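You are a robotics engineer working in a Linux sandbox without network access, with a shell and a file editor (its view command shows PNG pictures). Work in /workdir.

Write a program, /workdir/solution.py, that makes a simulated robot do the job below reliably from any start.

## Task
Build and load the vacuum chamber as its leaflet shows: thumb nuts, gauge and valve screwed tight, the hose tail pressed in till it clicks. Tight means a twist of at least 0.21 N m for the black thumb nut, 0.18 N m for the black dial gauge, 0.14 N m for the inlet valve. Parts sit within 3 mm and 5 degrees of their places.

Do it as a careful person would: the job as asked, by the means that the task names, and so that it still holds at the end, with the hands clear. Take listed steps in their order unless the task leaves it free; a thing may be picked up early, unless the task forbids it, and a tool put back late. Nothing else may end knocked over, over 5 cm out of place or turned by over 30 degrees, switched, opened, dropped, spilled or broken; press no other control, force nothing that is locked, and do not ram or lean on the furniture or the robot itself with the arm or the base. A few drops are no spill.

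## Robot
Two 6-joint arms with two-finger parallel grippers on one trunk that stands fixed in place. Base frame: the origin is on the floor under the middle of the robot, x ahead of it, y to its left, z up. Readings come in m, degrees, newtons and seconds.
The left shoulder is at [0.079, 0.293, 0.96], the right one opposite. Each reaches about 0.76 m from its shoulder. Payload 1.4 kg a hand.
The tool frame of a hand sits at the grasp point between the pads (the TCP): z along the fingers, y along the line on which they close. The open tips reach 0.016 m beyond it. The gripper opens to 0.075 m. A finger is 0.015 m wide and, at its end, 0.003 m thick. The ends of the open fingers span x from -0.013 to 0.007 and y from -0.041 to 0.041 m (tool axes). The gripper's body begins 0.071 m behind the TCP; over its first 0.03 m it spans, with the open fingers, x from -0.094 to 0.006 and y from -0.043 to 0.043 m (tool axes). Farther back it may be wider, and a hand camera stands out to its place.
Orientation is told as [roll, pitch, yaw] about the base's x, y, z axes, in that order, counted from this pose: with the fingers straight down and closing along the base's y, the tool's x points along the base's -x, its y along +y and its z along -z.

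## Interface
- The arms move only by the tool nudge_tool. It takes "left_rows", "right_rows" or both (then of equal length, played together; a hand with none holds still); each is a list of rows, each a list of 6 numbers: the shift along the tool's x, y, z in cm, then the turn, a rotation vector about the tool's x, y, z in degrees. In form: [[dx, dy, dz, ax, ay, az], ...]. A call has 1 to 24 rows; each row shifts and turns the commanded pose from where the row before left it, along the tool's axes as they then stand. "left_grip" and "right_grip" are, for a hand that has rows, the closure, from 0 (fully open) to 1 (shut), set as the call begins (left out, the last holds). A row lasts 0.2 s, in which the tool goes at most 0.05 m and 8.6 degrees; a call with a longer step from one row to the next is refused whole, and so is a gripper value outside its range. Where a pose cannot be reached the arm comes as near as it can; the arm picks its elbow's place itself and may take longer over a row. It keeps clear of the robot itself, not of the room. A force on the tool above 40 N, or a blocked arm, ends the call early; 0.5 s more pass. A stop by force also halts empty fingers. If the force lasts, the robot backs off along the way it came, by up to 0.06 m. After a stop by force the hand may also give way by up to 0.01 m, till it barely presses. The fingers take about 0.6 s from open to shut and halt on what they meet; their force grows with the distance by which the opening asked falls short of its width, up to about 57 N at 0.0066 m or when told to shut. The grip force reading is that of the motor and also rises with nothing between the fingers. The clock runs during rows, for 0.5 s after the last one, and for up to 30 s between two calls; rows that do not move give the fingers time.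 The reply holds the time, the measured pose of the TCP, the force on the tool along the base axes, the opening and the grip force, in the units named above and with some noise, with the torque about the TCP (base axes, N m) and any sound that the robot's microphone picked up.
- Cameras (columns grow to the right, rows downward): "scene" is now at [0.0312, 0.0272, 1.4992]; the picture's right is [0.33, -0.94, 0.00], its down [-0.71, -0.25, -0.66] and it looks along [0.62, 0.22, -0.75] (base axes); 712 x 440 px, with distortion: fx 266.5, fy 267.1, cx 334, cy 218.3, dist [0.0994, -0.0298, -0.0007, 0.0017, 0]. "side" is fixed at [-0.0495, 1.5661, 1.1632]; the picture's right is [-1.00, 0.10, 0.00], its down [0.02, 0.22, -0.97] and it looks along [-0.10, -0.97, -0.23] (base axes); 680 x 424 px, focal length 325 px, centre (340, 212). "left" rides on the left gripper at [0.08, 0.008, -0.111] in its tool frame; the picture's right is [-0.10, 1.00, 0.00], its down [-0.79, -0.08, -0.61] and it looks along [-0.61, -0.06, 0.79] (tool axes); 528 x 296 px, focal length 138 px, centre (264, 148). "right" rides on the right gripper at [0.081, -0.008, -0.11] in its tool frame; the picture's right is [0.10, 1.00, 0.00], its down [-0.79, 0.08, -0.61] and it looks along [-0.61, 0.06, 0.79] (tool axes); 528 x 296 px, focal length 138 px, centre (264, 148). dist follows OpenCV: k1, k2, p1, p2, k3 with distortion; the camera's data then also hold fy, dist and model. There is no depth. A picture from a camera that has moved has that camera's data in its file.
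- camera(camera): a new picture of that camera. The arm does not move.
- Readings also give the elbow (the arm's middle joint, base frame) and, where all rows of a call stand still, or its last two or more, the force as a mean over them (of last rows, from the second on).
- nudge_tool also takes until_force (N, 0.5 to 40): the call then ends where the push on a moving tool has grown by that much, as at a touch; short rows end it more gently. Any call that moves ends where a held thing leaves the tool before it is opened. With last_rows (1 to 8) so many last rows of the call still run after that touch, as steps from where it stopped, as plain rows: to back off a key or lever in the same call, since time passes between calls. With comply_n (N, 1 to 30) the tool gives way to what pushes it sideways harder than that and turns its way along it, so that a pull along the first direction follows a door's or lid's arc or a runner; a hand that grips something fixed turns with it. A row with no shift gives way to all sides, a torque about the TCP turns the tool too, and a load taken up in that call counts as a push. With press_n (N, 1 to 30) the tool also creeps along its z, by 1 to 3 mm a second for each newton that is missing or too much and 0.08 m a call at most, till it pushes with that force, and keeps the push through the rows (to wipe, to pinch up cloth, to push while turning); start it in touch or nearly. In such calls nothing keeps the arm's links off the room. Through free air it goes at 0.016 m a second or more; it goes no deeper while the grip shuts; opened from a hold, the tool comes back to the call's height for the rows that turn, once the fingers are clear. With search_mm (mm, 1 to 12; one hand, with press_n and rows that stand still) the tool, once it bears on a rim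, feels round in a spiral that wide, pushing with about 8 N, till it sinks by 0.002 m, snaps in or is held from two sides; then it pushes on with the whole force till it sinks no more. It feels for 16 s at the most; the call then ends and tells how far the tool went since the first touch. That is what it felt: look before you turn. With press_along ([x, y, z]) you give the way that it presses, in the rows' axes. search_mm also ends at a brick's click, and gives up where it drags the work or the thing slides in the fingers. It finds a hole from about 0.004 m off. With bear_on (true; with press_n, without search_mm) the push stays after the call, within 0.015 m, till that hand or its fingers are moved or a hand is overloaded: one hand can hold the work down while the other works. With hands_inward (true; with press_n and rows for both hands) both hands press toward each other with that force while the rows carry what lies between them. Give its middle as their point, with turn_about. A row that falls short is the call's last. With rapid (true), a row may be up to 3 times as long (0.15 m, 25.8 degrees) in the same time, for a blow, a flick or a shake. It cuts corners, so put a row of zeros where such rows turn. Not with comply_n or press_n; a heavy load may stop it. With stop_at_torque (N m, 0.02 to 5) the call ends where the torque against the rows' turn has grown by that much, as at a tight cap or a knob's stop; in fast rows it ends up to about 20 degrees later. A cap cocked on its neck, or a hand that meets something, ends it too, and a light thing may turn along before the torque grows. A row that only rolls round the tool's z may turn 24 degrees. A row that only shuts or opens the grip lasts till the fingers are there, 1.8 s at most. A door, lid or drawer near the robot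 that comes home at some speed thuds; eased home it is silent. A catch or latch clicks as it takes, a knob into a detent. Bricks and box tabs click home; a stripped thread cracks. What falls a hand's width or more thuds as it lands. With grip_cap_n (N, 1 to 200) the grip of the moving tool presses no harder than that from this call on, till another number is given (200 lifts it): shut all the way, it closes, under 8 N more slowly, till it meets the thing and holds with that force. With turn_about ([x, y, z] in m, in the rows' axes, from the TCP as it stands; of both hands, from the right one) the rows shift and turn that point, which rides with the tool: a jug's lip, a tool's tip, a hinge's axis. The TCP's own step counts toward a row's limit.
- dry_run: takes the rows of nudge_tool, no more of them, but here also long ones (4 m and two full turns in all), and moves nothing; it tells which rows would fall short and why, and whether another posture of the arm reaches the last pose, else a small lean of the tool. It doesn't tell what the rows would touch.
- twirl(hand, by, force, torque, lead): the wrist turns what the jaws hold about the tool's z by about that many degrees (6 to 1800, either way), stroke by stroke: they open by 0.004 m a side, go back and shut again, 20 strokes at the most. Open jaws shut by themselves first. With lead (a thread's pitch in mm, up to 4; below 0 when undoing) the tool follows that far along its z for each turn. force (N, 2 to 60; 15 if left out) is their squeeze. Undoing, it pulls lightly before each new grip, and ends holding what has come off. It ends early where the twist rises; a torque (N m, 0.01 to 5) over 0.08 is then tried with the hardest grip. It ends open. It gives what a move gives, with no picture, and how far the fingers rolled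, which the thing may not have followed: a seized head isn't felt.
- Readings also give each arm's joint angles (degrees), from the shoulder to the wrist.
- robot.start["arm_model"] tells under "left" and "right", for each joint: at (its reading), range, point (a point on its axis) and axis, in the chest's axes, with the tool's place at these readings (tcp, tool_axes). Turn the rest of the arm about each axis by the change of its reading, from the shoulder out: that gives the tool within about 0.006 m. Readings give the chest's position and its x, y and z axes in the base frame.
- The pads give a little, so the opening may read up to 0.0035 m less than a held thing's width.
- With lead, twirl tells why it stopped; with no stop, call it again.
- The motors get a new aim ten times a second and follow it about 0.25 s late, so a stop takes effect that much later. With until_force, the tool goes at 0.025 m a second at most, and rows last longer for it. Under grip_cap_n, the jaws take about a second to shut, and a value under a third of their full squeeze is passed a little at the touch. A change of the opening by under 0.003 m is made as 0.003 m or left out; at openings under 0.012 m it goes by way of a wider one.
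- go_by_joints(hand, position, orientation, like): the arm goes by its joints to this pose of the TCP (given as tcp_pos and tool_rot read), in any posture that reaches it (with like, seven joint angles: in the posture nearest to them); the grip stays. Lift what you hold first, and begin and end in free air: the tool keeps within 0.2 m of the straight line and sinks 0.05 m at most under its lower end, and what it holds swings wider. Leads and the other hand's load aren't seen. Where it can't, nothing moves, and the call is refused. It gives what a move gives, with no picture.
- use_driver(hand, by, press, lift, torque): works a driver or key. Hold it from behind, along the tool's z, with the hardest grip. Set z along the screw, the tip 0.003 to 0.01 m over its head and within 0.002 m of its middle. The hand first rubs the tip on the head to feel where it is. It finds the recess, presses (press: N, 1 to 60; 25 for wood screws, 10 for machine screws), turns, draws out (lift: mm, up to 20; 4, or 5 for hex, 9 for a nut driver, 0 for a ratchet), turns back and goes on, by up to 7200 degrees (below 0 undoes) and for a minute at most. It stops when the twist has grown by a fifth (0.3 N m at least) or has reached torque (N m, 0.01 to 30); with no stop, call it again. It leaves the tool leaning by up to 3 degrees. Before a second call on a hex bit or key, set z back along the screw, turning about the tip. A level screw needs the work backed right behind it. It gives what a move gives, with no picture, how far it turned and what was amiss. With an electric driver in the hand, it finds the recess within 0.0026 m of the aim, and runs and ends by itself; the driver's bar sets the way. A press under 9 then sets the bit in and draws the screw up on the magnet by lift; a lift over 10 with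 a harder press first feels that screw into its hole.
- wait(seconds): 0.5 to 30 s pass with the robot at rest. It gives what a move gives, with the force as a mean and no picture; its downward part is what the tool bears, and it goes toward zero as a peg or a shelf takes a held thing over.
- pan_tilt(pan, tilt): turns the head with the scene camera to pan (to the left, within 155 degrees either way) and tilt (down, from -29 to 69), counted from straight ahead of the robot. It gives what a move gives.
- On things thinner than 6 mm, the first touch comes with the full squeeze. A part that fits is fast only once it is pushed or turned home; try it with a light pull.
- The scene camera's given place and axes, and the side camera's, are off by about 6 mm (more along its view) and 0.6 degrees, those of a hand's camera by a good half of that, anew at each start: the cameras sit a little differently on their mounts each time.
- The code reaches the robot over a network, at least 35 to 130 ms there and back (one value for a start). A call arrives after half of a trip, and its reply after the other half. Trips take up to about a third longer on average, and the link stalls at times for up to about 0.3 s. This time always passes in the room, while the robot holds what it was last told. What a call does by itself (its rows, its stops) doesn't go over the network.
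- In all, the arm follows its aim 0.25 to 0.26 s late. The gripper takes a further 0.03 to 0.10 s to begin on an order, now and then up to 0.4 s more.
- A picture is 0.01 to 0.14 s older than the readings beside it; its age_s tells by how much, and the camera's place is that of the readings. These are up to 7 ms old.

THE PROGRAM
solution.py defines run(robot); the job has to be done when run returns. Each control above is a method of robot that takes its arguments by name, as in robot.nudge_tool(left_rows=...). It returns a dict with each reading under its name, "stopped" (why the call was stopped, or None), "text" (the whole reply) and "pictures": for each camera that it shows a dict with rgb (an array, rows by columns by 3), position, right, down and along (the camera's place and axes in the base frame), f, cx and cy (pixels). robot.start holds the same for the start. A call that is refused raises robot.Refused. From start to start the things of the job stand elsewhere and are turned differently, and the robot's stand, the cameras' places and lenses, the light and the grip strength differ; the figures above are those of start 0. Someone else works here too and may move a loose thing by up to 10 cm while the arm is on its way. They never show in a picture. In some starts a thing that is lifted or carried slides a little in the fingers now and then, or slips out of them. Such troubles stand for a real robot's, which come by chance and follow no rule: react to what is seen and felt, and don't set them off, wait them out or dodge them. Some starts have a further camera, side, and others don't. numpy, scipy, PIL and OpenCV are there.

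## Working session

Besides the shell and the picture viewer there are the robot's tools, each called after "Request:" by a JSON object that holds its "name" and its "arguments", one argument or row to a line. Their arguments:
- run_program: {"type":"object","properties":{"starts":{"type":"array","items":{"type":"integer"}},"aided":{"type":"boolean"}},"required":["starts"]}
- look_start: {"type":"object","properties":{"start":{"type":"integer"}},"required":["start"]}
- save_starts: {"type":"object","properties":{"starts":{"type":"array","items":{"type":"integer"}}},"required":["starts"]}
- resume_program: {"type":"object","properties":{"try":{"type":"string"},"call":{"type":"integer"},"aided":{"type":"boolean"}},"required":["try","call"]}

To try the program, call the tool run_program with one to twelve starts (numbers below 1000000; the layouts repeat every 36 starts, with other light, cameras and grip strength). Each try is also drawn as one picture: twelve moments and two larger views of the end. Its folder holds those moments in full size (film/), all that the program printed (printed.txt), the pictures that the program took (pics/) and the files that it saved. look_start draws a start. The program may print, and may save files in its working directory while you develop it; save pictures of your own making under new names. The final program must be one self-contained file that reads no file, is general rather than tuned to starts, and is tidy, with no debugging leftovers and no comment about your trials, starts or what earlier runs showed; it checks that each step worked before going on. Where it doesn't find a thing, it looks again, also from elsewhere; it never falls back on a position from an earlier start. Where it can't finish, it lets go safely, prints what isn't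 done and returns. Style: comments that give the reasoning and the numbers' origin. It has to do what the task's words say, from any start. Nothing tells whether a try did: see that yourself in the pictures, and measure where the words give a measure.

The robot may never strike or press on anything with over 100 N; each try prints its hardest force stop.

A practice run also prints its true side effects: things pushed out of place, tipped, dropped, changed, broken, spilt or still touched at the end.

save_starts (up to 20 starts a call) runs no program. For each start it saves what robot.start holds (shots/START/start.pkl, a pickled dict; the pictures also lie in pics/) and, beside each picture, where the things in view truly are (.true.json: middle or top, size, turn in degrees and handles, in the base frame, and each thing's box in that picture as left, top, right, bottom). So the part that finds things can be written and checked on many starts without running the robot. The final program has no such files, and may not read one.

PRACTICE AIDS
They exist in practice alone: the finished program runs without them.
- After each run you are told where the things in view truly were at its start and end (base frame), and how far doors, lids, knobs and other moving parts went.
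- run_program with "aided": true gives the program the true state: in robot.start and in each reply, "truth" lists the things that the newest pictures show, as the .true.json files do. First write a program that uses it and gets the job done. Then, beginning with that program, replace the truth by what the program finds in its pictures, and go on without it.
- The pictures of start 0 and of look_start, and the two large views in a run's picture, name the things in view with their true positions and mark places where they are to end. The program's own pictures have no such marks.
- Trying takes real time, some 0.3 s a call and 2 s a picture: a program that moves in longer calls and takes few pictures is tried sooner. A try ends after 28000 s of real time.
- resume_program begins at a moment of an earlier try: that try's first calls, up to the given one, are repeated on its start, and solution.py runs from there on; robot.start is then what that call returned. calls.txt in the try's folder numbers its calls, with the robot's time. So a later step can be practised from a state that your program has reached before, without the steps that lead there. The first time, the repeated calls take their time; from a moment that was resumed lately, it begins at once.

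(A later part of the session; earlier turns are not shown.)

```bash
cd /workdir && wc -l src/*.py && cat src/k_handling.py
```

```text
   179 src/a_geometry.py
   164 src/b_shapes.py
   219 src/c_vision.py
   361 src/d_arm.py
   156 src/e_calibration.py
   144 src/f_parts.py
   144 src/g_finding.py
   145 src/h_planning.py
   238 src/i_cell.py
   104 src/j_grips.py
   300 src/k_handling.py
   156 src/l_arranging.py
   208 src/m_screwing.py
   179 src/n_job.py
  2697 total


# ---------------------------------------------------------------------------
# Handling: taking a part, bringing it over its place under both hands' cameras, setting it in.
# ---------------------------------------------------------------------------

SQUEEZE = {"ring": 8, "washer": 40, "cradle": 20, "black gasket": 20, "red gasket": 20, "blank": 25, "nut": 40,
           "sinker": 35, "gauge": 35, "valve": 35, "tube": 45}  # N; the rest take the full grip
FULL_SQUEEZE = 200
LIFT, HOVER = 26 * MM, 13 * MM
HIDDEN = ("washer", "ring", "nut")  # from the side, a finger covers these
NO_OFFSET = np.zeros(6)


def nearest_turn(T, like, symmetry):
    """T turned about its own axis, as its symmetry allows, to lie as near as it can to `like`."""
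    angle = yaw_of(inverse(T) @ like)
    return T @ flat(yaw=angle - (wrapped(angle, 2 * np.pi / symmetry) if symmetry else 0))


def pushing(*forces):
    return [np.r_[force, 0, 0, 0] for force in forces]


class Seat:
    """Where a part goes: `at` in the target's axes. Heights over that, in mm: `entry`, where it first meets
    what guides it; `rise`, from where it comes straight down; `drop`, where it is let go. It has `play` to
    each side, and its yaw matters as much as it moves a point at `lever`."""

    def __init__(self, target, at, entry, rise, play, lever=0, drop=0):
        self.target, self.expected, self.at = target, target.T, pose(at=np.array(at) * MM)
        self.entry, self.rise, self.play, self.lever, self.drop = np.array([entry, rise, play, lever, drop]) * MM
        self.eyes = []  # the hands whose cameras see it

    @property
    def place(self):
        return self.target.T @ self.at

    def facing(self, T, arm):
        """T turned as near to the held part as the seat allows."""
        return nearest_turn(T, arm.part, arm.held.symmetry if self.lever else 0)


class Handling(Cell):
    # ----- taking

    def on_table(self, thing, T=None):
        """The end of a plan at which a part lies now, or would lie at T."""
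        there = thing if T is None else Thing(thing.kind, T)
        return there.T, [0.0] if there.toppled else there.yaws(), LIFT, SIDE_ROOM, self.standing([thing]) + [there]

    def find_again(self, thing, arm, doubt=8 * MM, seen=None):
        """Look at a part from nearby; returns its pose as this arm reads it, which was `seen` last time."""
        view, correction = self.look(arm), np.eye(4)
        if thing.on_tray or thing.fitted:  # a small part's own outline tells its distance poorly
            correction, seen = self.anchored(view, self.one("tray" if thing.on_tray else "base")), None
        T = thing.T if seen is None else seen
        fit = self.sight(view, thing, T, doubt, 0.1 if thing.on_tray else 1.2)
        note("  sight", thing.kind, (fit.T[:3, 3] - thing.T[:3, 3]) * 1000, yaw_of(fit.T @ inverse(thing.T)) / DEG, fit.match, fit.seen)  #dev
        if fit.seen > 0.2:  # else it is hidden from here, and the grip will tell
            if fit.match < 0.35 * thing.plainness:
                raise Failed(f"the {thing.kind} is not where it was")
            self.set_pose(thing, fit.T)
            T = fit.T
        T = inverse(correction) @ T
        return turned(pose(thing.T[:3, :3], T[:3, 3]), yaw_of(T @ inverse(thing.T)) * EZ)

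    def reach_for(self, plan, thing, rise=LIFT, side_room=SIDE_ROOM):
        """Bring the open fingers round a part; returns its pose in the tool's axes."""
        arm, held_at, tcp = plan.arm, flat(yaw=plan.yaws[0]) @ plan.grip.T, np.eye(4)
        way = upright_ways(arm, thing.T @ held_at, rise)
        self.make_room(arm, way)
        arm.set_opening(plan.grip.width + 2 * side_room)
        self.go(arm, way[-1])
        T = self.find_again(thing, arm, (25 if thing.kind in PAINT else 10) * MM)
        arm.move(arm.hover(tcp, T @ held_at, 10 * MM, aside=3.5 * MM), 0.01)
        T = self.find_again(thing, arm, seen=T)
        goal = T @ held_at
        arm.trim(tcp, goal, 0.8 * MM)
        if 0 < plan.grip.tip < 1 * MM:  # a thin part on a bare top: the fingertips have to rest on that
            arm.swing_to(tcp[:3, 3], goal[2, 3] + 3 * MM)
            arm.dip(tcp[:3, 3], goal[2, 3] - 5 * MM)
            goal[2, 3] = arm.tool[2, 3] + plan.grip.tip
        else:
            arm.swing_to(tcp[:3, 3], goal[2, 3])
        note("  at grasp", (arm.tool[:3, 3] - goal[:3, 3]) * 1000, turn_vector(arm.tool @ inverse(goal)) / DEG)  #dev
        if norm(arm.tool[:3, 3] - goal[:3, 3]) > 6 * MM:
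            raise Failed(f"the fingers do not get round the {thing.kind}")
        return inverse(arm.tool) @ goal @ inverse(plan.grip.T)

    def close_on(self, arm, thing, grip):
        arm.grip(0, grip_cap_n=SQUEEZE.get(thing.kind, FULL_SQUEEZE))
        note("  opening", arm.opening * 1000, arm.reading("finger_force"))  #dev
        # The pads give by up to 3.5 mm; a curved wall reads 2 mm thicker than it is.
        if not max(grip.width - 4 * MM, 1 * MM) < arm.opening < grip.width + 4 * MM:
            raise Failed(f"the fingers closed to {arm.opening / MM:.1f} mm on the {thing.kind}")

    def take(self, plan, thing):
        arm, grip, in_hand = plan.arm, plan.grip, self.reach_for(plan, thing)
        self.close_on(arm, thing, grip)
        in_hand[1, 3] -= apply(in_hand, grip.T[:3, 3])[1]  # the closing fingers centre the part between them
        arm.held, arm.in_hand, arm.as_taken, arm.grasp = thing, in_hand, in_hand, grip
        thing.on_tray = thing.fitted = False
        arm.rise(LIFT)
        self.check_hold(arm, [self.look(arm)], 0.03)

    def check_hold(self, arm, views, margin, correction=np.eye(4)):
        """See how the part sits in the fingers; a change has to match better by `margin`.

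        Between the pads a part can only slide, and swing about the line of grip.
        """
        thing, tool = arm.held, correction @ arm.tool
        if not arm.holds:
            raise Failed(f"the {thing.kind} has left the fingers")
        line, scale = tool[:3, 1], np.repeat([MM, DEG], 3)
        pads = flat(*apply(tool, 10 * MM * EZ), np.arctan2(-line[0], line[1]))  # level, with y along that line
        own = inverse(tool @ arm.as_taken) @ pads
        to_part = np.kron(np.eye(2), own[:3, :3])
        to_part[:3, 3:] = np.cross(own[:3, 3], own[:3, :3].T).T
        spread = to_part * scale * ([2, 1.5, 2, 3, 5, 3] if arm.grasp.rough else [2, 0.7, 2, 0.7, 5, 0.7])

        def best(slips, prior=None):
            starts = [pads @ nudged(scale * [x, 0, z, 0, swing, 0]) @ inverse(pads) @ tool @ arm.in_hand
                      for x, z, swing in slips]
            return max((self.fit(views, thing, spread @ spread.T, start if prior is None else prior,
                                 (3, 2, 1.5, 1.5), start) for start in starts), key=lambda fit: fit.match)

        fit = best([(0, 0, 0), *np.diag([2, 2, 2.5]), *-np.diag([2, 2, 2.5])], tool @ arm.as_taken)
        if fit.match < 0.45:
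            far = best(itertools.product([0], (0, -5, -10), (-24, -16, -8, 0, 8, 16, 24)))
            if far.match > fit.match + 0.12:
                fit, arm.as_taken = far, inverse(tool) @ far.T
                note("    SLID")  #dev
        kept = self.fit(views, thing, [0.01] * 6, tool @ arm.in_hand, (1.5,))
        change = inverse(pads) @ fit.T @ inverse(tool @ arm.in_hand) @ pads  #dev
        note("    held", change[:3, 3] * 1000, turn_vector(change) / DEG, fit.match, kept.match, fit.seen, arm.opening * 1000)  #dev
        if max(fit.match, kept.match) < 0.2 * thing.plainness and fit.seen > 0.4:
            raise Failed(f"the {thing.kind} is not seen in the fingers")
        if fit.match > max(kept.match + margin, 0.3 * thing.plainness):
            arm.in_hand = inverse(tool) @ fit.T

    # ----- lining up

    def in_seat(self, thing, seat):
        """The end of a plan at which a part is let go in its seat."""
        yaws = thing.yaws() if seat.lever else np.arange(0, 360, 10) * DEG
        return lifted(seat.place, seat.drop), yaws, seat.rise - seat.drop, SEAT_ROOM, self.standing([thing])

    def carry(self, arm, seat):
        """Bring the held part over its seat, turned as suits the way it now sits in the fingers."""
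        thing, actual = arm.held, copy.copy(arm.grasp)
        actual.T, actual.cost = inverse(arm.in_hand), -20
        plan = best_plan([arm], thing, [self.in_seat(thing, seat)], [actual, arm.grasp])
        if not plan.arm:
            raise Failed(f"the {thing.kind} can't be set in with this grip")
        mouth = lifted(seat.place @ flat(yaw=plan.yaws[0]), seat.entry)
        way = upright_ways(arm, mouth @ inverse(arm.in_hand), seat.rise - seat.entry)
        self.make_room(arm, way)
        self.go(arm, way[-1], 0.02)
        foot = apply(mouth, thing.corners[::max(len(thing.corners) // 12, 1)] * [1, 1, 0.3])
        other, camera = self.other(arm), arm.chain.tool(way[0]) @ arm.mount
        seat.eyes = [arm, other] if thing.kind not in HIDDEN and self.watch(other, foot, camera, way) else [arm]
        arm.move(arm.hover(arm.in_hand, self.sight_seat(arm, seat, [arm]), HOVER), 0.006)
        checkpoint(self, "over " + thing.kind)  #dev

    def sight_seat(self, arm, seat, eyes):
        """See how the held part and its seat lie; returns the seat's mouth as the arm reads it."""
        views, target, base = [self.look(hand) for hand in eyes], seat.target, self.one("base")
        correction = [self.anchored(view, base) for view in views][0]
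        if target is not base:
            others = self.hiding(target, *[t for t in (base, self.one("lid")) if target.kind in ("rod", "port")])
            spread = np.array([1, 1, 0.5, 0.3, 0.3, 1]) * len(views) / 2
            fit = Fit(views, target.solids, seat.expected, spread, others, (2.5, 2, 1.5, 1.5))
            note("    target", (fit.T[:3, 3] - seat.expected[:3, 3]) * 1000, fit.match, fit.seen)  #dev
            target.T = fit.T if fit.match > 0.3 and fit.seen > 0.6 else target.T
        # Against the steel lid a single picture is faint: it has to speak clearly for a change.
        self.check_hold(arm, views, 0.15 if len(views) == 1 else 0, correction)
        return seat.facing(inverse(correction) @ lifted(seat.place, seat.entry), arm)

    def line_up(self, arm, seat, offset=NO_OFFSET):
        """Bring the held part to a few millimetres over its seat's mouth, shifted and turned by `offset`."""
        for _ in range(5):
            mouth = self.sight_seat(arm, seat, seat.eyes)
            goal = shifted(turned(mouth, offset[3:]), offset[:3])
            miss, above = arm.landing_miss(arm.in_hand, goal), arm.part[2, 3] - goal[2, 3]
            askew = tilt_of(inverse(goal) @ arm.landing(arm.in_hand, goal))
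            note("    miss", miss[:2] * 1000, miss[2] / DEG, "askew", askew / DEG, "above", above * 1000)  #dev
            if norm(miss[:2]) > 6 * MM or abs(miss[2]) > 3 * DEG or askew > 2.5 * DEG or above < 0.5 * MM:
                arm.move(arm.hover(arm.in_hand, goal, HOVER), 0.005)
            elif above < 8 * MM and norm(miss * [1, 1, seat.lever]) < 3 * MM:
                break
            arm.trim(arm.in_hand, goal, 0.8 * MM, seat.lever)
            arm.swing_to(arm.in_hand[:3, 3], goal[2, 3] + 5 * MM)
        arm.trim(arm.in_hand, goal, max(0.3 * MM, seat.play / 3), seat.lever)
        return mouth

    # ----- setting in and letting go

    def peck_in(self, arm, seat, pecks=9):
        """Sink the part into the mouth, and return that. While it lands on the rim, try where the hole most likely is.

        The hole is sought among guesses (x, y, z, yaw). The cameras place it to about 0.5 mm, now and then to 1.2;
        a single camera is less sure along its line of sight, and there the rim's height tells how far off it was.
        """
        depth, scale, count = min(7 * MM, seat.entry - seat.drop), np.array([1, 1, seat.lever]), 900
        sight = unit(arm.part[:3, 3] - (arm.tool @ arm.mount)[:3, 3]) * (2.0 if len(seat.eyes) == 1 else 0.5)
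        guesses = (self.random.normal(size=(count, 4)) * self.random.choice([0.5, 0.5, 1.2], (count, 1))
                   + np.outer(self.random.normal(size=count), np.r_[sight, 0])) * MM / arm.held.plainness
        holes, rims, offset = guesses[:, [0, 1, 3]] * [1, 1, 0.6 * (seat.lever > 0)], [], NO_OFFSET
        odds, near = np.ones(count), np.exp(-cdist(holes, holes, "sqeuclidean") / (2 * seat.play ** 2))
        for _ in range(pecks):
            mouth = self.line_up(arm, seat, offset)
            point, at = arm.in_hand[:3, 3], -arm.landing_miss(arm.in_hand, mouth) * scale
            rim = np.median(rims) if rims else 0.3 * MM
            for beyond in (5 * MM, depth + 2 * MM, depth + 6 * MM):
                arm.dip(point, mouth[2, 3] - beyond)
                under = mouth[2, 3] - arm.part[2, 3]
                if under > 0.65 * depth or -(0.8 if rims else 2) * MM < under - rim < 1 * MM:
                    break
            note("    under", under * 1000, "at", at * 1000, (arm.part - mouth)[:2, 3] * 1000)  #dev
            if under > 0.65 * depth:
                return mouth
            rims.append(under)
            odds *= 1 - 0.8 * np.exp(-(norm(holes - at) / seat.play) ** 4)
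            # The wrist and the pads give by about 0.3 mm under a peck.
            level = np.exp(-0.5 * ((np.median(rims[:3]) - 0.3 * MM + guesses[:, 2]) / (0.6 * MM)) ** 2) + 0.01
            x, y, yaw = holes[np.argmax(near @ (odds * level))] / np.maximum(scale, 1e-6)
            offset = np.array([x, y, 0, 0, 0, yaw])
            arm.swing_to(point, mouth[2, 3] - min(under, 0) + 4.5 * MM)
        return None

    def hook_on(self, arm, seat):
        """Thread a washer or a nut on its rod, and return the seat's mouth.

        Tipped, it lets the edge of the rod's end reach into its hole even if it is 2 mm off. Drawing the hole's
        wall against the rod then centres it, and there it is levelled.
        """
        space, point = Space(arm, self.standing()), arm.in_hand[:3, 3]

        def ease(tip):
            q = arm.chain.solve(turned(lifted(arm.part, -HOVER), tip) @ inverse(arm.in_hand))
            return min(arm.room(q) / DEG, 12) - 3 * np.nan_to_num(space.crowding(q, arm.opening))

        tip = max((way * 17 * DEG * unit(arm.tool[:3, 1] * [1, 1, 0]) for way in (1, -1)), key=ease)
        ahead = unit(np.cross(EZ, tip))  # the side that is raised
        arm.move(shifted(turned(arm.part, tip), -3.5 * MM * ahead) @ inverse(arm.in_hand), 0.015)
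        mouth = self.line_up(arm, seat, np.r_[-3.5 * MM * ahead, tip])
        arm.dip(point, mouth[2, 3] - 5 * MM)
        def tell(label):  #dev
            d = (arm.part - mouth)[:3, 3] * 1000  #dev
            note("    hook", label, np.array([d @ ahead, d @ unit(tip), d[2]]), "tip", tip @ arm.tool[:3, 1] / DEG, arm.reading("contact_force"))  #dev
        tell("touch")  #dev
        hooked = 2.5 * ahead - 3 * EZ
        arm.move(shifted(arm.tool, 6 * MM * ahead - 2 * MM * EZ), 0.001, push=pushing(-2.5 * EZ, -3 * EZ, hooked), at=point)
        tell("swept")  #dev
        level = pose(mouth[:3, :3], arm.part[:3, 3] - 5 * MM * EZ)
        arm.move(level @ inverse(arm.in_hand), 0.012, push=pushing(hooked, 1.5 * ahead - 2.5 * EZ, -2 * EZ), at=point)
        tell("level")  #dev
        return mouth if mouth[2, 3] - arm.part[2, 3] > 3.5 * MM else None

    def lower(self, arm, seat, mouth):
        """Go on down from the mouth, harder while the part sticks; tells whether it got there."""
        goal, point = lifted(mouth, seat.drop - seat.entry), arm.in_hand[:3, 3]
        for force in (1 if seat.drop else 2, 3, 5):
            arm.move(goal @ inverse(arm.in_hand), 0.003, push=pushing(0 * EZ, -force * EZ), at=point)
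            short = arm.part[:3, 3] - goal[:3, 3]
            note("    down", short * 1000, turn_vector(arm.part @ inverse(goal)) / DEG)  #dev
            if short[2] < 2.5 * MM:
                break
        return short[2] < 2.5 * MM and norm(short[:2]) < seat.play + 4.5 * MM

    def set_in(self, arm, seat):
        if seat.drop >= seat.entry:  # the fingers can't follow it in, but it has play enough to fall into place
            mouth = self.line_up(arm, seat)
            return arm.swing_to(arm.in_hand[:3, 3], mouth[2, 3])
        over = arm.tool
        for enter in [self.hook_on] * 3 * (seat.target.kind == "rod") + [self.peck_in]:
            mouth = enter(arm, seat)
            if mouth is not None and self.lower(arm, seat, mouth):
                return None
            arm.rise(over[2, 3] - arm.tool[2, 3])
            arm.move(over)
        raise Failed(f"the {arm.held.kind} does not go into its seat")

    def let_go(self, arm, T, rise, side_room):
        thing, width = arm.held, arm.grasp.width
        arm.rest()
        arm.grip(width + 2 * side_room)
        thing.T, arm.held = T, None
        arm.rise(rise)

    def sits(self, thing, eyes):
        """Whether a part that was built in is seen in its place."""
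        views = [self.look(hand) for hand in eyes]
        for view in views:
            self.anchored(view, self.one("base"))
        fit = max((self.fit(views, thing, (1, 1, 1.5, 1.5, 1.5, 3), reaches=(3, 2, 1.5, 1.5), start=lifted(thing.T, by * MM))
                   for by in (0, 2)), key=lambda fit: fit.match)
        note("  SITS", thing.kind, (fit.T - thing.T)[:3, 3] * 1000, turn_vector(fit.T @ inverse(thing.T)) / DEG, fit.match, fit.seen)  #dev
        return fit.match > 0.45 * thing.plainness and norm((fit.T - thing.T)[:3, 3]) < 4.5 * MM
```

```bash
cd /workdir && cat src/m_screwing.py src/n_job.py
```

```text
# ---------------------------------------------------------------------------
# Screwing and pressing. With the fingers upright the arms hardly reach the lid, so the
# hand stays leaned and circles the screw's axis, stroke by stroke.
# ---------------------------------------------------------------------------

TURNS = np.arange(-270, 271, 5) * DEG  # of the hand about a screw, counted from facing away from the shoulder
QUICK, SLOW = 16 * DEG, 7.5 * DEG  # per row
# N m. Turning freely, the joints' friction reads 0 to 0.11; so a reading this much over "tight" proves it.
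SURE_TWIST, AIMED_TWIST = 0.16, 0.20
TWIST_PER_TURN = 0.007 / DEG  # on its seat, a screw's twist grows by a little less than this


class Thread:
    """How a kind of part is screwed: the twist that makes it tight (N m), pitch and way from where the thread
    takes it to just over its seat (mm), its pinch, the opening to swing back with (mm), the squeeze to run it
    down with (N), and the turn after which its faces repeat (degrees; 0 for round)."""

    def __init__(self, tight, pitch, way, pinch, opening, squeeze, faces=0):
        self.tight, self.pinch, self.squeeze, self.faces = tight, pinch, squeeze, faces * DEG
        self.pitch, self.way, self.opening = pitch * MM / (2 * np.pi), way * MM, opening * MM


THREADS = {"nut": Thread(0.21, 1.25, 7.1, (30, 4, 15), 52, 16),
           "valve": Thread(0.14, 1.3, 3.5, (19, 32, 43.7), 42, 16),
           "gauge": Thread(0.18, 1.3, 3.5, (22, 36, 52), 74, 16, 90)}
BEAR_DOWN = pushing(-EZ, -EZ)


class Crank:
    """One arm's grip on an upright screw, and the range of turns that it can hold it at."""

    def __init__(self, arm, at, grip, space, opening):
        self.arm, self.grip, self.at, self.lead, self.squeeze = arm, grip, at.copy(), np.zeros(3), 0
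        out = at[:2] - arm.chain.root[:2]
        angles = np.arctan2(out[1], out[0]) + TURNS - yaw_of(grip.T @ pose(FINGERS_DOWN))
        q = np.stack([self.joints(angles), self.joints(angles, LIFT * EZ)])
        able = arm.room(q).min(0) > 5 * DEG
        able[able] = space.clearance(q[0, able], opening) > 2 * MM
        runs = [list(run) for good, run in itertools.groupby(range(len(angles)), lambda k: able[k]) if good]
        run = max(runs, key=lambda run: len(run) - 0.01 * abs(TURNS[run].mean()), default=[0])
        self.low, self.high = angles[run[0]], angles[run[-1]]
        self.span = self.high - self.low

    def joints(self, angles, shift=0.0):
        poses = np.tile(np.eye(4), (len(angles), 1, 1))
        poses[:, :3, :3], poses[:, :3, 3] = about(2, np.asarray(angles)), self.at + shift
        return self.arm.chain.solve(poses @ self.grip.T)

    @property
    def angle(self):
        middle = (self.low + self.high) / 2
        return middle + wrapped(yaw_of(self.arm.tool @ inverse(self.grip.T)) - middle)

    @property
    def point(self):
        return inverse(self.grip.T)[:3, 3]

    @property
    def off_axis(self):
        return apply(self.arm.tool, self.point) - self.at

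    def swing(self, to, shift, step, **options):
        """Circle the axis to an angle, `step` a row, and end `shift` from it."""
        count = int(max(abs(to - self.angle) / step, norm(shift - self.off_axis) / (4 * MM))) + 2
        speed = np.minimum(np.minimum(np.arange(count) + 1, count - np.arange(count)), 2.0)
        share = np.cumsum(speed) / speed.sum()
        path = self.joints(self.angle + share * (to - self.angle), self.off_axis + np.outer(share, shift - self.off_axis))
        if np.isnan(path).any():
            raise Failed(f"out of the {self.arm.side} arm's reach")
        self.arm.follow(path, at=self.point, rapid=True, **options)

    def swing_back(self, to, opening):
        """With open fingers. Each swing ends off the axis by much the same, so the next one is led by that."""
        self.arm.set_opening(opening)
        self.swing(to, self.lead, QUICK, wait=True)
        self.lead, self.squeeze = np.clip(self.lead - 0.6 * self.off_axis, -5 * MM, 5 * MM), 0
        self.centre(to)

    def centre(self, angle):
        for _ in range(3):
            note("     off", self.off_axis * 1000, (self.angle - angle) / DEG)  #dev
            if np.abs(self.off_axis).max() < 4 * MM:
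                return
            self.swing(angle, np.zeros(3), SLOW)
        raise Failed(f"the {self.arm.side} hand does not get round the screw")


class Screwing(Arranging):
    def best_crank(self, thing):
        thread, things = THREADS[thing.kind], self.standing([thing])
        cranks = [Crank(arm, thing.T[:3, 3], Grip((0, 0), 90 * DEG, lean, *thread.pinch), Space(arm, things), thread.opening)
                  for arm in self.arms for lean in LEANS[1:]]
        crank = max(cranks, key=lambda crank: min(crank.span, 200 * DEG) - abs(crank.grip.lean - 20 * DEG))
        if crank.span < max(thread.faces + 10 * DEG, 25 * DEG):
            raise Failed(f"neither hand can turn the {thing.kind}")
        return crank

    def start_angle(self, crank, thing):
        """The farthest back that the fingers can take a screw."""
        faces = THREADS[thing.kind].faces
        return crank.high - ((crank.high - yaw_of(thing.T)) % faces if faces else 0)

    def take_up(self, thing):
        """Bring the open fingers of the better hand round a screw."""
        crank, thread = self.best_crank(thing), THREADS[thing.kind]
        arm, angles = crank.arm, np.linspace(crank.low, crank.high, 7)
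        note("CRANK", thing.kind, arm.side, crank.span / DEG, crank.grip.lean / DEG)  #dev
        self.make_room(arm, np.vstack([crank.joints(angles), crank.joints(angles, LIFT * EZ)]))
        arm.set_opening(thread.opening)
        self.go(arm, crank.joints([self.start_angle(crank, thing)], LIFT * EZ)[0])
        view = self.look(arm)
        correction = self.anchored(view, self.one("base"))
        yaws = np.arange(-24, 25, 8) * DEG if thread.faces else [0]
        fit = max((self.fit([view], thing, (0.5, 0.5, 2, 0.5, 0.5, 5), thing.T @ flat(yaw=yaw)) for yaw in yaws),
                  key=lambda fit: fit.match - 0.3 * abs(yaw_of(fit.T @ inverse(thing.T))))
        note("  screw", (fit.T[:3, 3] - thing.T[:3, 3]) * 1000, turn_vector(fit.T @ inverse(thing.T)) / DEG, fit.match, fit.seen)  #dev
        if fit.match < 0.25 * thing.plainness and fit.seen > 0.3:
            raise Failed(f"the {thing.kind} is not on its thread")
        thing.T = flat(*thing.T[:3, 3], yaw_of(fit.T))
        crank.at = apply(inverse(correction), thing.T[:3, 3])
        crank.swing(self.start_angle(crank, thing), np.zeros(3), SLOW)
        crank.centre(self.start_angle(crank, thing))
        return crank

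    def turn_by(self, crank, thing, angle, squeeze, step):
        """Turn a screw in by up to this angle, with a new grip if need be; returns the twist read at the end."""
        thread, arm = THREADS[thing.kind], crank.arm
        if crank.angle - crank.low < min(angle, 20 * DEG):
            crank.swing_back(self.start_angle(crank, thing), thread.opening)
        start, closing = crank.angle, squeeze != crank.squeeze
        angle, crank.squeeze = min(angle, start - crank.low), squeeze
        sink = np.clip(thing.slack, 0, thread.pitch * angle)
        arm.set_opening(0)
        try:
            crank.swing(start - angle, crank.off_axis * [1, 1, 0] - sink * EZ, step, push=BEAR_DOWN, wait=closing,
                        hold=2 if step == SLOW else 0, grip_cap_n=squeeze)
        finally:
            thing.T = lifted(thing.T, -sink) @ flat(yaw=crank.angle - start)
            thing.slack -= thread.pitch * (start - crank.angle)
            crank.at[2] -= sink
        note("   turned", thing.kind, (thread.way - thing.slack) / thread.pitch / DEG, "lag", (angle - start + crank.angle) / DEG, "Mz", arm.reading("moment")[2], "F", arm.reading("contact_force"), "off", crank.off_axis * 1000, arm.opening * 1000)  #dev
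        if arm.opening < crank.grip.width - 5 * MM or norm(crank.off_axis[:2]) > 12 * MM:
            raise Failed(f"the fingers have slipped off the {thing.kind}")
        if thread.faces:  # its faces lie against the pads
            thing.T = nearest_turn(flat(*thing.T[:3, 3], crank.angle), thing.T, round(2 * np.pi / thread.faces))
        return arm.reading("moment")[2]

    def screw(self, thing, tighten=True):
        """Run a screw down with a grip that would slip before the thread strips, then tighten it in short steps.

        Returns how far it was turned.
        """
        thread, crank, slack = THREADS[thing.kind], self.take_up(thing), thing.slack
        while thing.slack > thread.pitch * 20 * DEG:
            self.turn_by(crank, thing, thing.slack / thread.pitch, thread.squeeze, QUICK)
        while tighten:
            if thing.slack < -6 * MM:
                raise Failed(f"the {thing.kind} turns without getting tight")
            angle = np.clip((thread.tight + AIMED_TWIST - thing.twist) / TWIST_PER_TURN, 8 * DEG, 50 * DEG)
            thing.twist = self.turn_by(crank, thing, angle, FULL_SQUEEZE, SLOW)
            tighten = thing.twist < thread.tight + SURE_TWIST
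        crank.arm.rest()
        crank.arm.grip(thread.opening)
        crank.arm.rise(LIFT)
        return (slack - thing.slack) / thread.pitch

    def press_home(self, tail):
        """Press the hose tail, which stands in the valve, harder and harder till it clicks."""
        T, yaws, *rest = self.on_table(tail)
        grips = [Grip((0, 0), 0, lean, 8, 13.5, 30) for lean in LEANS]
        plan = best_plan(self.arms, tail, [(T, self.random.permutation(yaws)[:12], *rest)], grips)  # each try differs
        if not plan.arm:
            raise Failed("neither hand can press the hose tail")
        arm, point = plan.arm, self.reach_for(plan, tail, side_room=6 * MM)[:3, 3]
        self.close_on(arm, tail, plan.grip)
        read, clicked = arm.read(), self.link.heard()
        for force in range(14, 51, 6):
            arm.bear(read, point, -force * EZ)
            clicked = self.link.heard("click", "snap")
            note("   press", force, (arm.chain.tool(arm.read()) - arm.chain.tool(read))[:3, 3] * 1000, arm.reading("contact_force"), arm.opening * 1000)  #dev
            if clicked or norm(arm.reading("contact_force")) > 32:  # the robot stops at 40 N
                break
        arm.bear(read, point, 0 * EZ)
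        fast = clicked or self.stands_pull(arm, tail)
        arm.rest()
        arm.grip(20 * MM)
        arm.rise(LIFT + 10 * MM)
        if not fast:
            raise Failed("the hose tail does not click in")

    def stands_pull(self, arm, tail):
        """Pull with so light a grip that the fingers slide up a tail that is fast; a loose one comes along."""
        other = self.other(arm)
        eyes = [arm] + [other] * self.watch(other, apply(tail.T, tail.corners), arm.tool @ arm.mount)
        arm.rest()
        arm.grip(16 * MM)
        arm.grip(0, grip_cap_n=2)
        arm.rise(8 * MM)
        views = [self.look(hand) for hand in eyes]
        for view in views:
            self.anchored(view, self.one("base"))
        home = self.one("valve").T @ pose(at=VALVE_TOP * MM * EZ)
        fit = max((self.fit(views, tail, (1, 1, 1, 2, 2, 1), lifted(home, by * MM), (2, 1.5, 1.5)) for by in range(0, 15, 2)),
                  key=lambda fit: fit.match)
        note("   pulled", (fit.T - home)[:3, 3] * 1000, fit.match)  #dev
        return fit.T[2, 3] - home[2, 3] < 2 * MM


# ---------------------------------------------------------------------------
# The job, in the leaflet's order.
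# ---------------------------------------------------------------------------

ORDER = (["black gasket", "cradle"] + ["blank"] * 3 + ["sinker", "tube", "red gasket", "lid"] + ["washer"] * 3
         + ["nut"] * 3 + ["ring"] * 2 + ["valve", "gauge", "tail"])
TAIL_CATCH = 2.5 * MM  # over its seat, the hose tail stands on its catch


class Job(Screwing):
    def seat_for(self, kind):
        """The next seat for a part of this kind, on what has been built so far."""
        base, done = self.one("base"), sum(thing.fitted for thing in self.all(kind))
        if kind == "blank":  # the far pocket first: the hand then has no blank to reach over
            cradle = self.one("cradle")
            taken = [blank.T[:3, 3] for blank in self.all(kind) if blank.fitted]
            pockets = {x: apply(cradle.T, x * MM * EX) for x in POCKETS}
            x = max((x for x, at in pockets.items() if all(norm(at - other) > 12 * MM for other in taken)),
                    key=lambda x: reach_to(self.arms[1], pockets[x]))
            return Seat(cradle, (x, 0, 4), entry=16, rise=100, play=0.55, lever=10)
        if kind in ("washer", "nut"):
            rod = Thing("rod", base.T @ pose(at=np.r_[RODS[2 - done], ROD_TOP] * MM))
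            down, drop = (23, 4.5) if kind == "washer" else (21, 9.5)
            return Seat(rod, (0, 0, -down), entry=down, rise=45, play=0.45, drop=drop)
        if kind in ("ring", *PORTS):
            port = Thing("port", self.one("lid").T @ pose(at=np.r_[PORTS.get(kind) or [*PORTS.values()][done], 16] * MM))
            if kind == "ring":
                return Seat(port, (0, 0, -1.3), entry=3.3, rise=30, play=1, drop=3.3)
            return Seat(port, (0, 0, 2.7 if kind == "valve" else 2.1), entry=11, rise=35, play=0.5, drop=5)
        if kind == "red gasket":
            return Seat(self.one("tube"), (0, 0, 104), entry=6, rise=50, play=1)
        if kind == "tail":
            return Seat(self.one("valve"), (0, 0, VALVE_TOP), entry=12, rise=35, play=0.5, drop=4.5)
        return {"black gasket": Seat(base, (0, 0, FLOOR), entry=13.6, rise=160, play=2, drop=15.5),
                "cradle": Seat(base, (0, 0, FLOOR), entry=8, rise=40, play=1, lever=35),
                "sinker": Seat(base, (0, 0, 90.8), entry=6, rise=30, play=1, lever=30),
                "tube": Seat(base, (0, 0, 16.8), entry=9.5, rise=155, play=2.2),
                "lid": Seat(base, (0, 0, 131), entry=29, rise=45, play=0.5, lever=74)}[kind]

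    # ----- mishaps

    def persist(self, thing, action, attempts=7):
        """Do something with a part; after a mishap, put things right and try again."""
        for attempt in range(attempts):
            try:
                if attempt:
                    self.recover(thing, new_grip=attempt % 2 == 0)
                return action()
            except Failed as failure:
                note("FAILED", failure)  #dev
                checkpoint(self, "failed " + thing.kind)  #dev
                if attempt == attempts - 1:
                    raise

    def withdraw(self, arm):
        """Open a hand that has lost its part, and lift the hand clear of the work."""
        arm.realign()
        arm.rest()
        if arm.held and not arm.holds:
            arm.held.T, arm.held = arm.part, None
        if not arm.held and arm.closure == 1:
            arm.grip(arm.opening + 10 * MM)
        middles, radii = arm_balls(arm, arm.q, arm.opening)
        over = norm((middles - self.one("base").T[:3, 3])[:, :2]) < BASE_RADIUS
        lack = np.max(TABLE + np.where(over, ROD_TOP + 20, 50) * MM - middles[:, 2] + radii)
        if lack > 0 or Space(arm, self.standing()).clearance(arm.q, arm.opening) < 10 * MM:
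            arm.rise(max(lack, LIFT))

    def recover(self, thing, new_grip):
        for arm in self.arms:
            self.withdraw(arm)
        arm = self.holder(thing)
        if arm and new_grip and thing.kind in ("blank", *PAINT):
            self.put_down(arm, nearest_turn(next(self.free_spots(thing, [arm], [])), arm.part, 0))
        elif not arm and not thing.fitted:
            self.locate(thing)

    def holder(self, thing):
        return next((arm for arm in self.arms if arm.held is thing), None)

    # ----- the steps

    def loading_cost(self, site):
        """How tight it would be between the rods, for the cradle and the blanks, with the base at a site."""
        trial, cost = copy.copy(self), 0
        trial.things = [Thing("base", pose(self.one("base").T[:3, :3], site))]
        for kind in ORDER[1:5]:
            seat = trial.seat_for(kind)
            part, arm = Thing(kind, seat.place), min(self.arms, key=lambda arm: reach_to(arm, self.one(kind).T[:3, 3]))
            cost += min(best_plan([arm], part, [trial.in_seat(part, seat)]).cost, 8)
            trial.things.append(part)
            part.fitted = True
        return cost / 2

    def bring_base_near(self):
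        base = self.one("base")
        site = min(itertools.islice(self.sites(), 12), key=lambda site: site[0] + self.loading_cost(site[1]))[1]
        note("SITE", site)  #dev
        for _ in range(3):
            self.clear_way(site)
            if norm(site - base.T[:3, 3]) > 15 * MM:
                self.drag_base(site)
        self.measure_base()

    def fetch(self, thing, seat):
        """Take a part with a grip that also suits its seat; where there is none, set it aside first."""
        for _ in range(3):
            plan = best_plan(self.arms, thing, [self.on_table(thing), self.in_seat(thing, seat)])
            if plan.arm and not (thing.kind == "cradle" and plan.grip.width < 5 * MM):  # its thin wall is a poor hold
                note("PLAN", thing.kind, plan.arm.side, plan.cost, plan.grip.lean / DEG, np.array(plan.yaws) / DEG)  #dev
                self.take(plan, thing)
                checkpoint(self, "took " + thing.kind)  #dev
                return plan.arm
            self.set_aside(thing, onward=[self.in_seat(thing, seat)])
        raise Failed(f"no way to bring the {thing.kind} to its place")

    def install(self, thing):
        seat = self.seat_for(thing.kind)
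        arm = self.holder(thing) or self.fetch(thing, seat)
        self.carry(arm, seat)
        self.set_in(arm, seat)
        thing.slack = THREADS[thing.kind].way if thing.kind in THREADS else TAIL_CATCH * (thing.kind == "tail")
        self.link.heard()
        self.let_go(arm, seat.facing(lifted(seat.place, thing.slack), arm), max(seat.rise - seat.drop, 0.03), SEAT_ROOM)
        # A washer hardly shows against the lid; that it slid down its rod has to do.
        thing.fitted = not self.link.heard("thud") and (self.sits(thing, seat.eyes) or thing.kind == "washer")
        checkpoint(self, "done " + thing.kind)  #dev
        if not thing.fitted:
            raise Failed(f"the {thing.kind} is not seen in its place")

    def tighten_nuts(self):
        """Go round the nuts, from the last one put on, till each has held its twist since any was turned."""
        nuts, firm = sorted(self.all("nut"), key=lambda nut: -nut.slack), 0
        for nut in itertools.islice(itertools.cycle(nuts), 9):
            firm = 1 if self.persist(nut, lambda: self.screw(nut)) > 45 * DEG else firm + 1
            if firm == len(nuts):
                return

    def steps(self):
        """What is to do, as (its name, the call that does it)."""
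        def put_on(kind):
            thing = next(thing for thing in self.all(kind) if not thing.fitted)
            self.persist(thing, lambda: thing.fitted or self.install(thing))
            if kind == "nut" and all(nut.fitted for nut in self.all(kind)):
                self.tighten_nuts()
            elif kind in THREADS:  # the first nuts are only run down, so that the lid closes evenly
                self.persist(thing, lambda: self.screw(thing, tighten=kind != "nut"))
            elif kind == "tail":
                self.persist(thing, lambda: self.press_home(thing), 4)

        return [("finding the parts", self.survey), ("base", lambda: self.persist(self.one("base"), self.bring_base_near))
                ] + [(kind, lambda kind=kind: put_on(kind)) for kind in ORDER]

    def finish(self):
        """Put down what a hand still holds, and take both hands clear."""
        for arm in self.arms:
            try:
                if self.all("base"):
                    self.withdraw(arm)
                if arm.held:
                    self.put_down(arm, nearest_turn(next(self.free_spots(arm.held, [arm], [])), arm.part, 0))
                self.park(arm)
            except Failed as failure:
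                print(f"The {arm.side} hand is not clear: {failure}.")


def run(robot):
    job = Job(robot)
    steps = job.steps()
    try:
        while steps:
            steps[0][1]()
            steps.pop(0)
        print("The chamber is built and loaded.")
    except Failed as failure:
        print(f"Stopped: {failure}. Not done: {', '.join(name for name, _ in steps)}.")
    job.finish()
```

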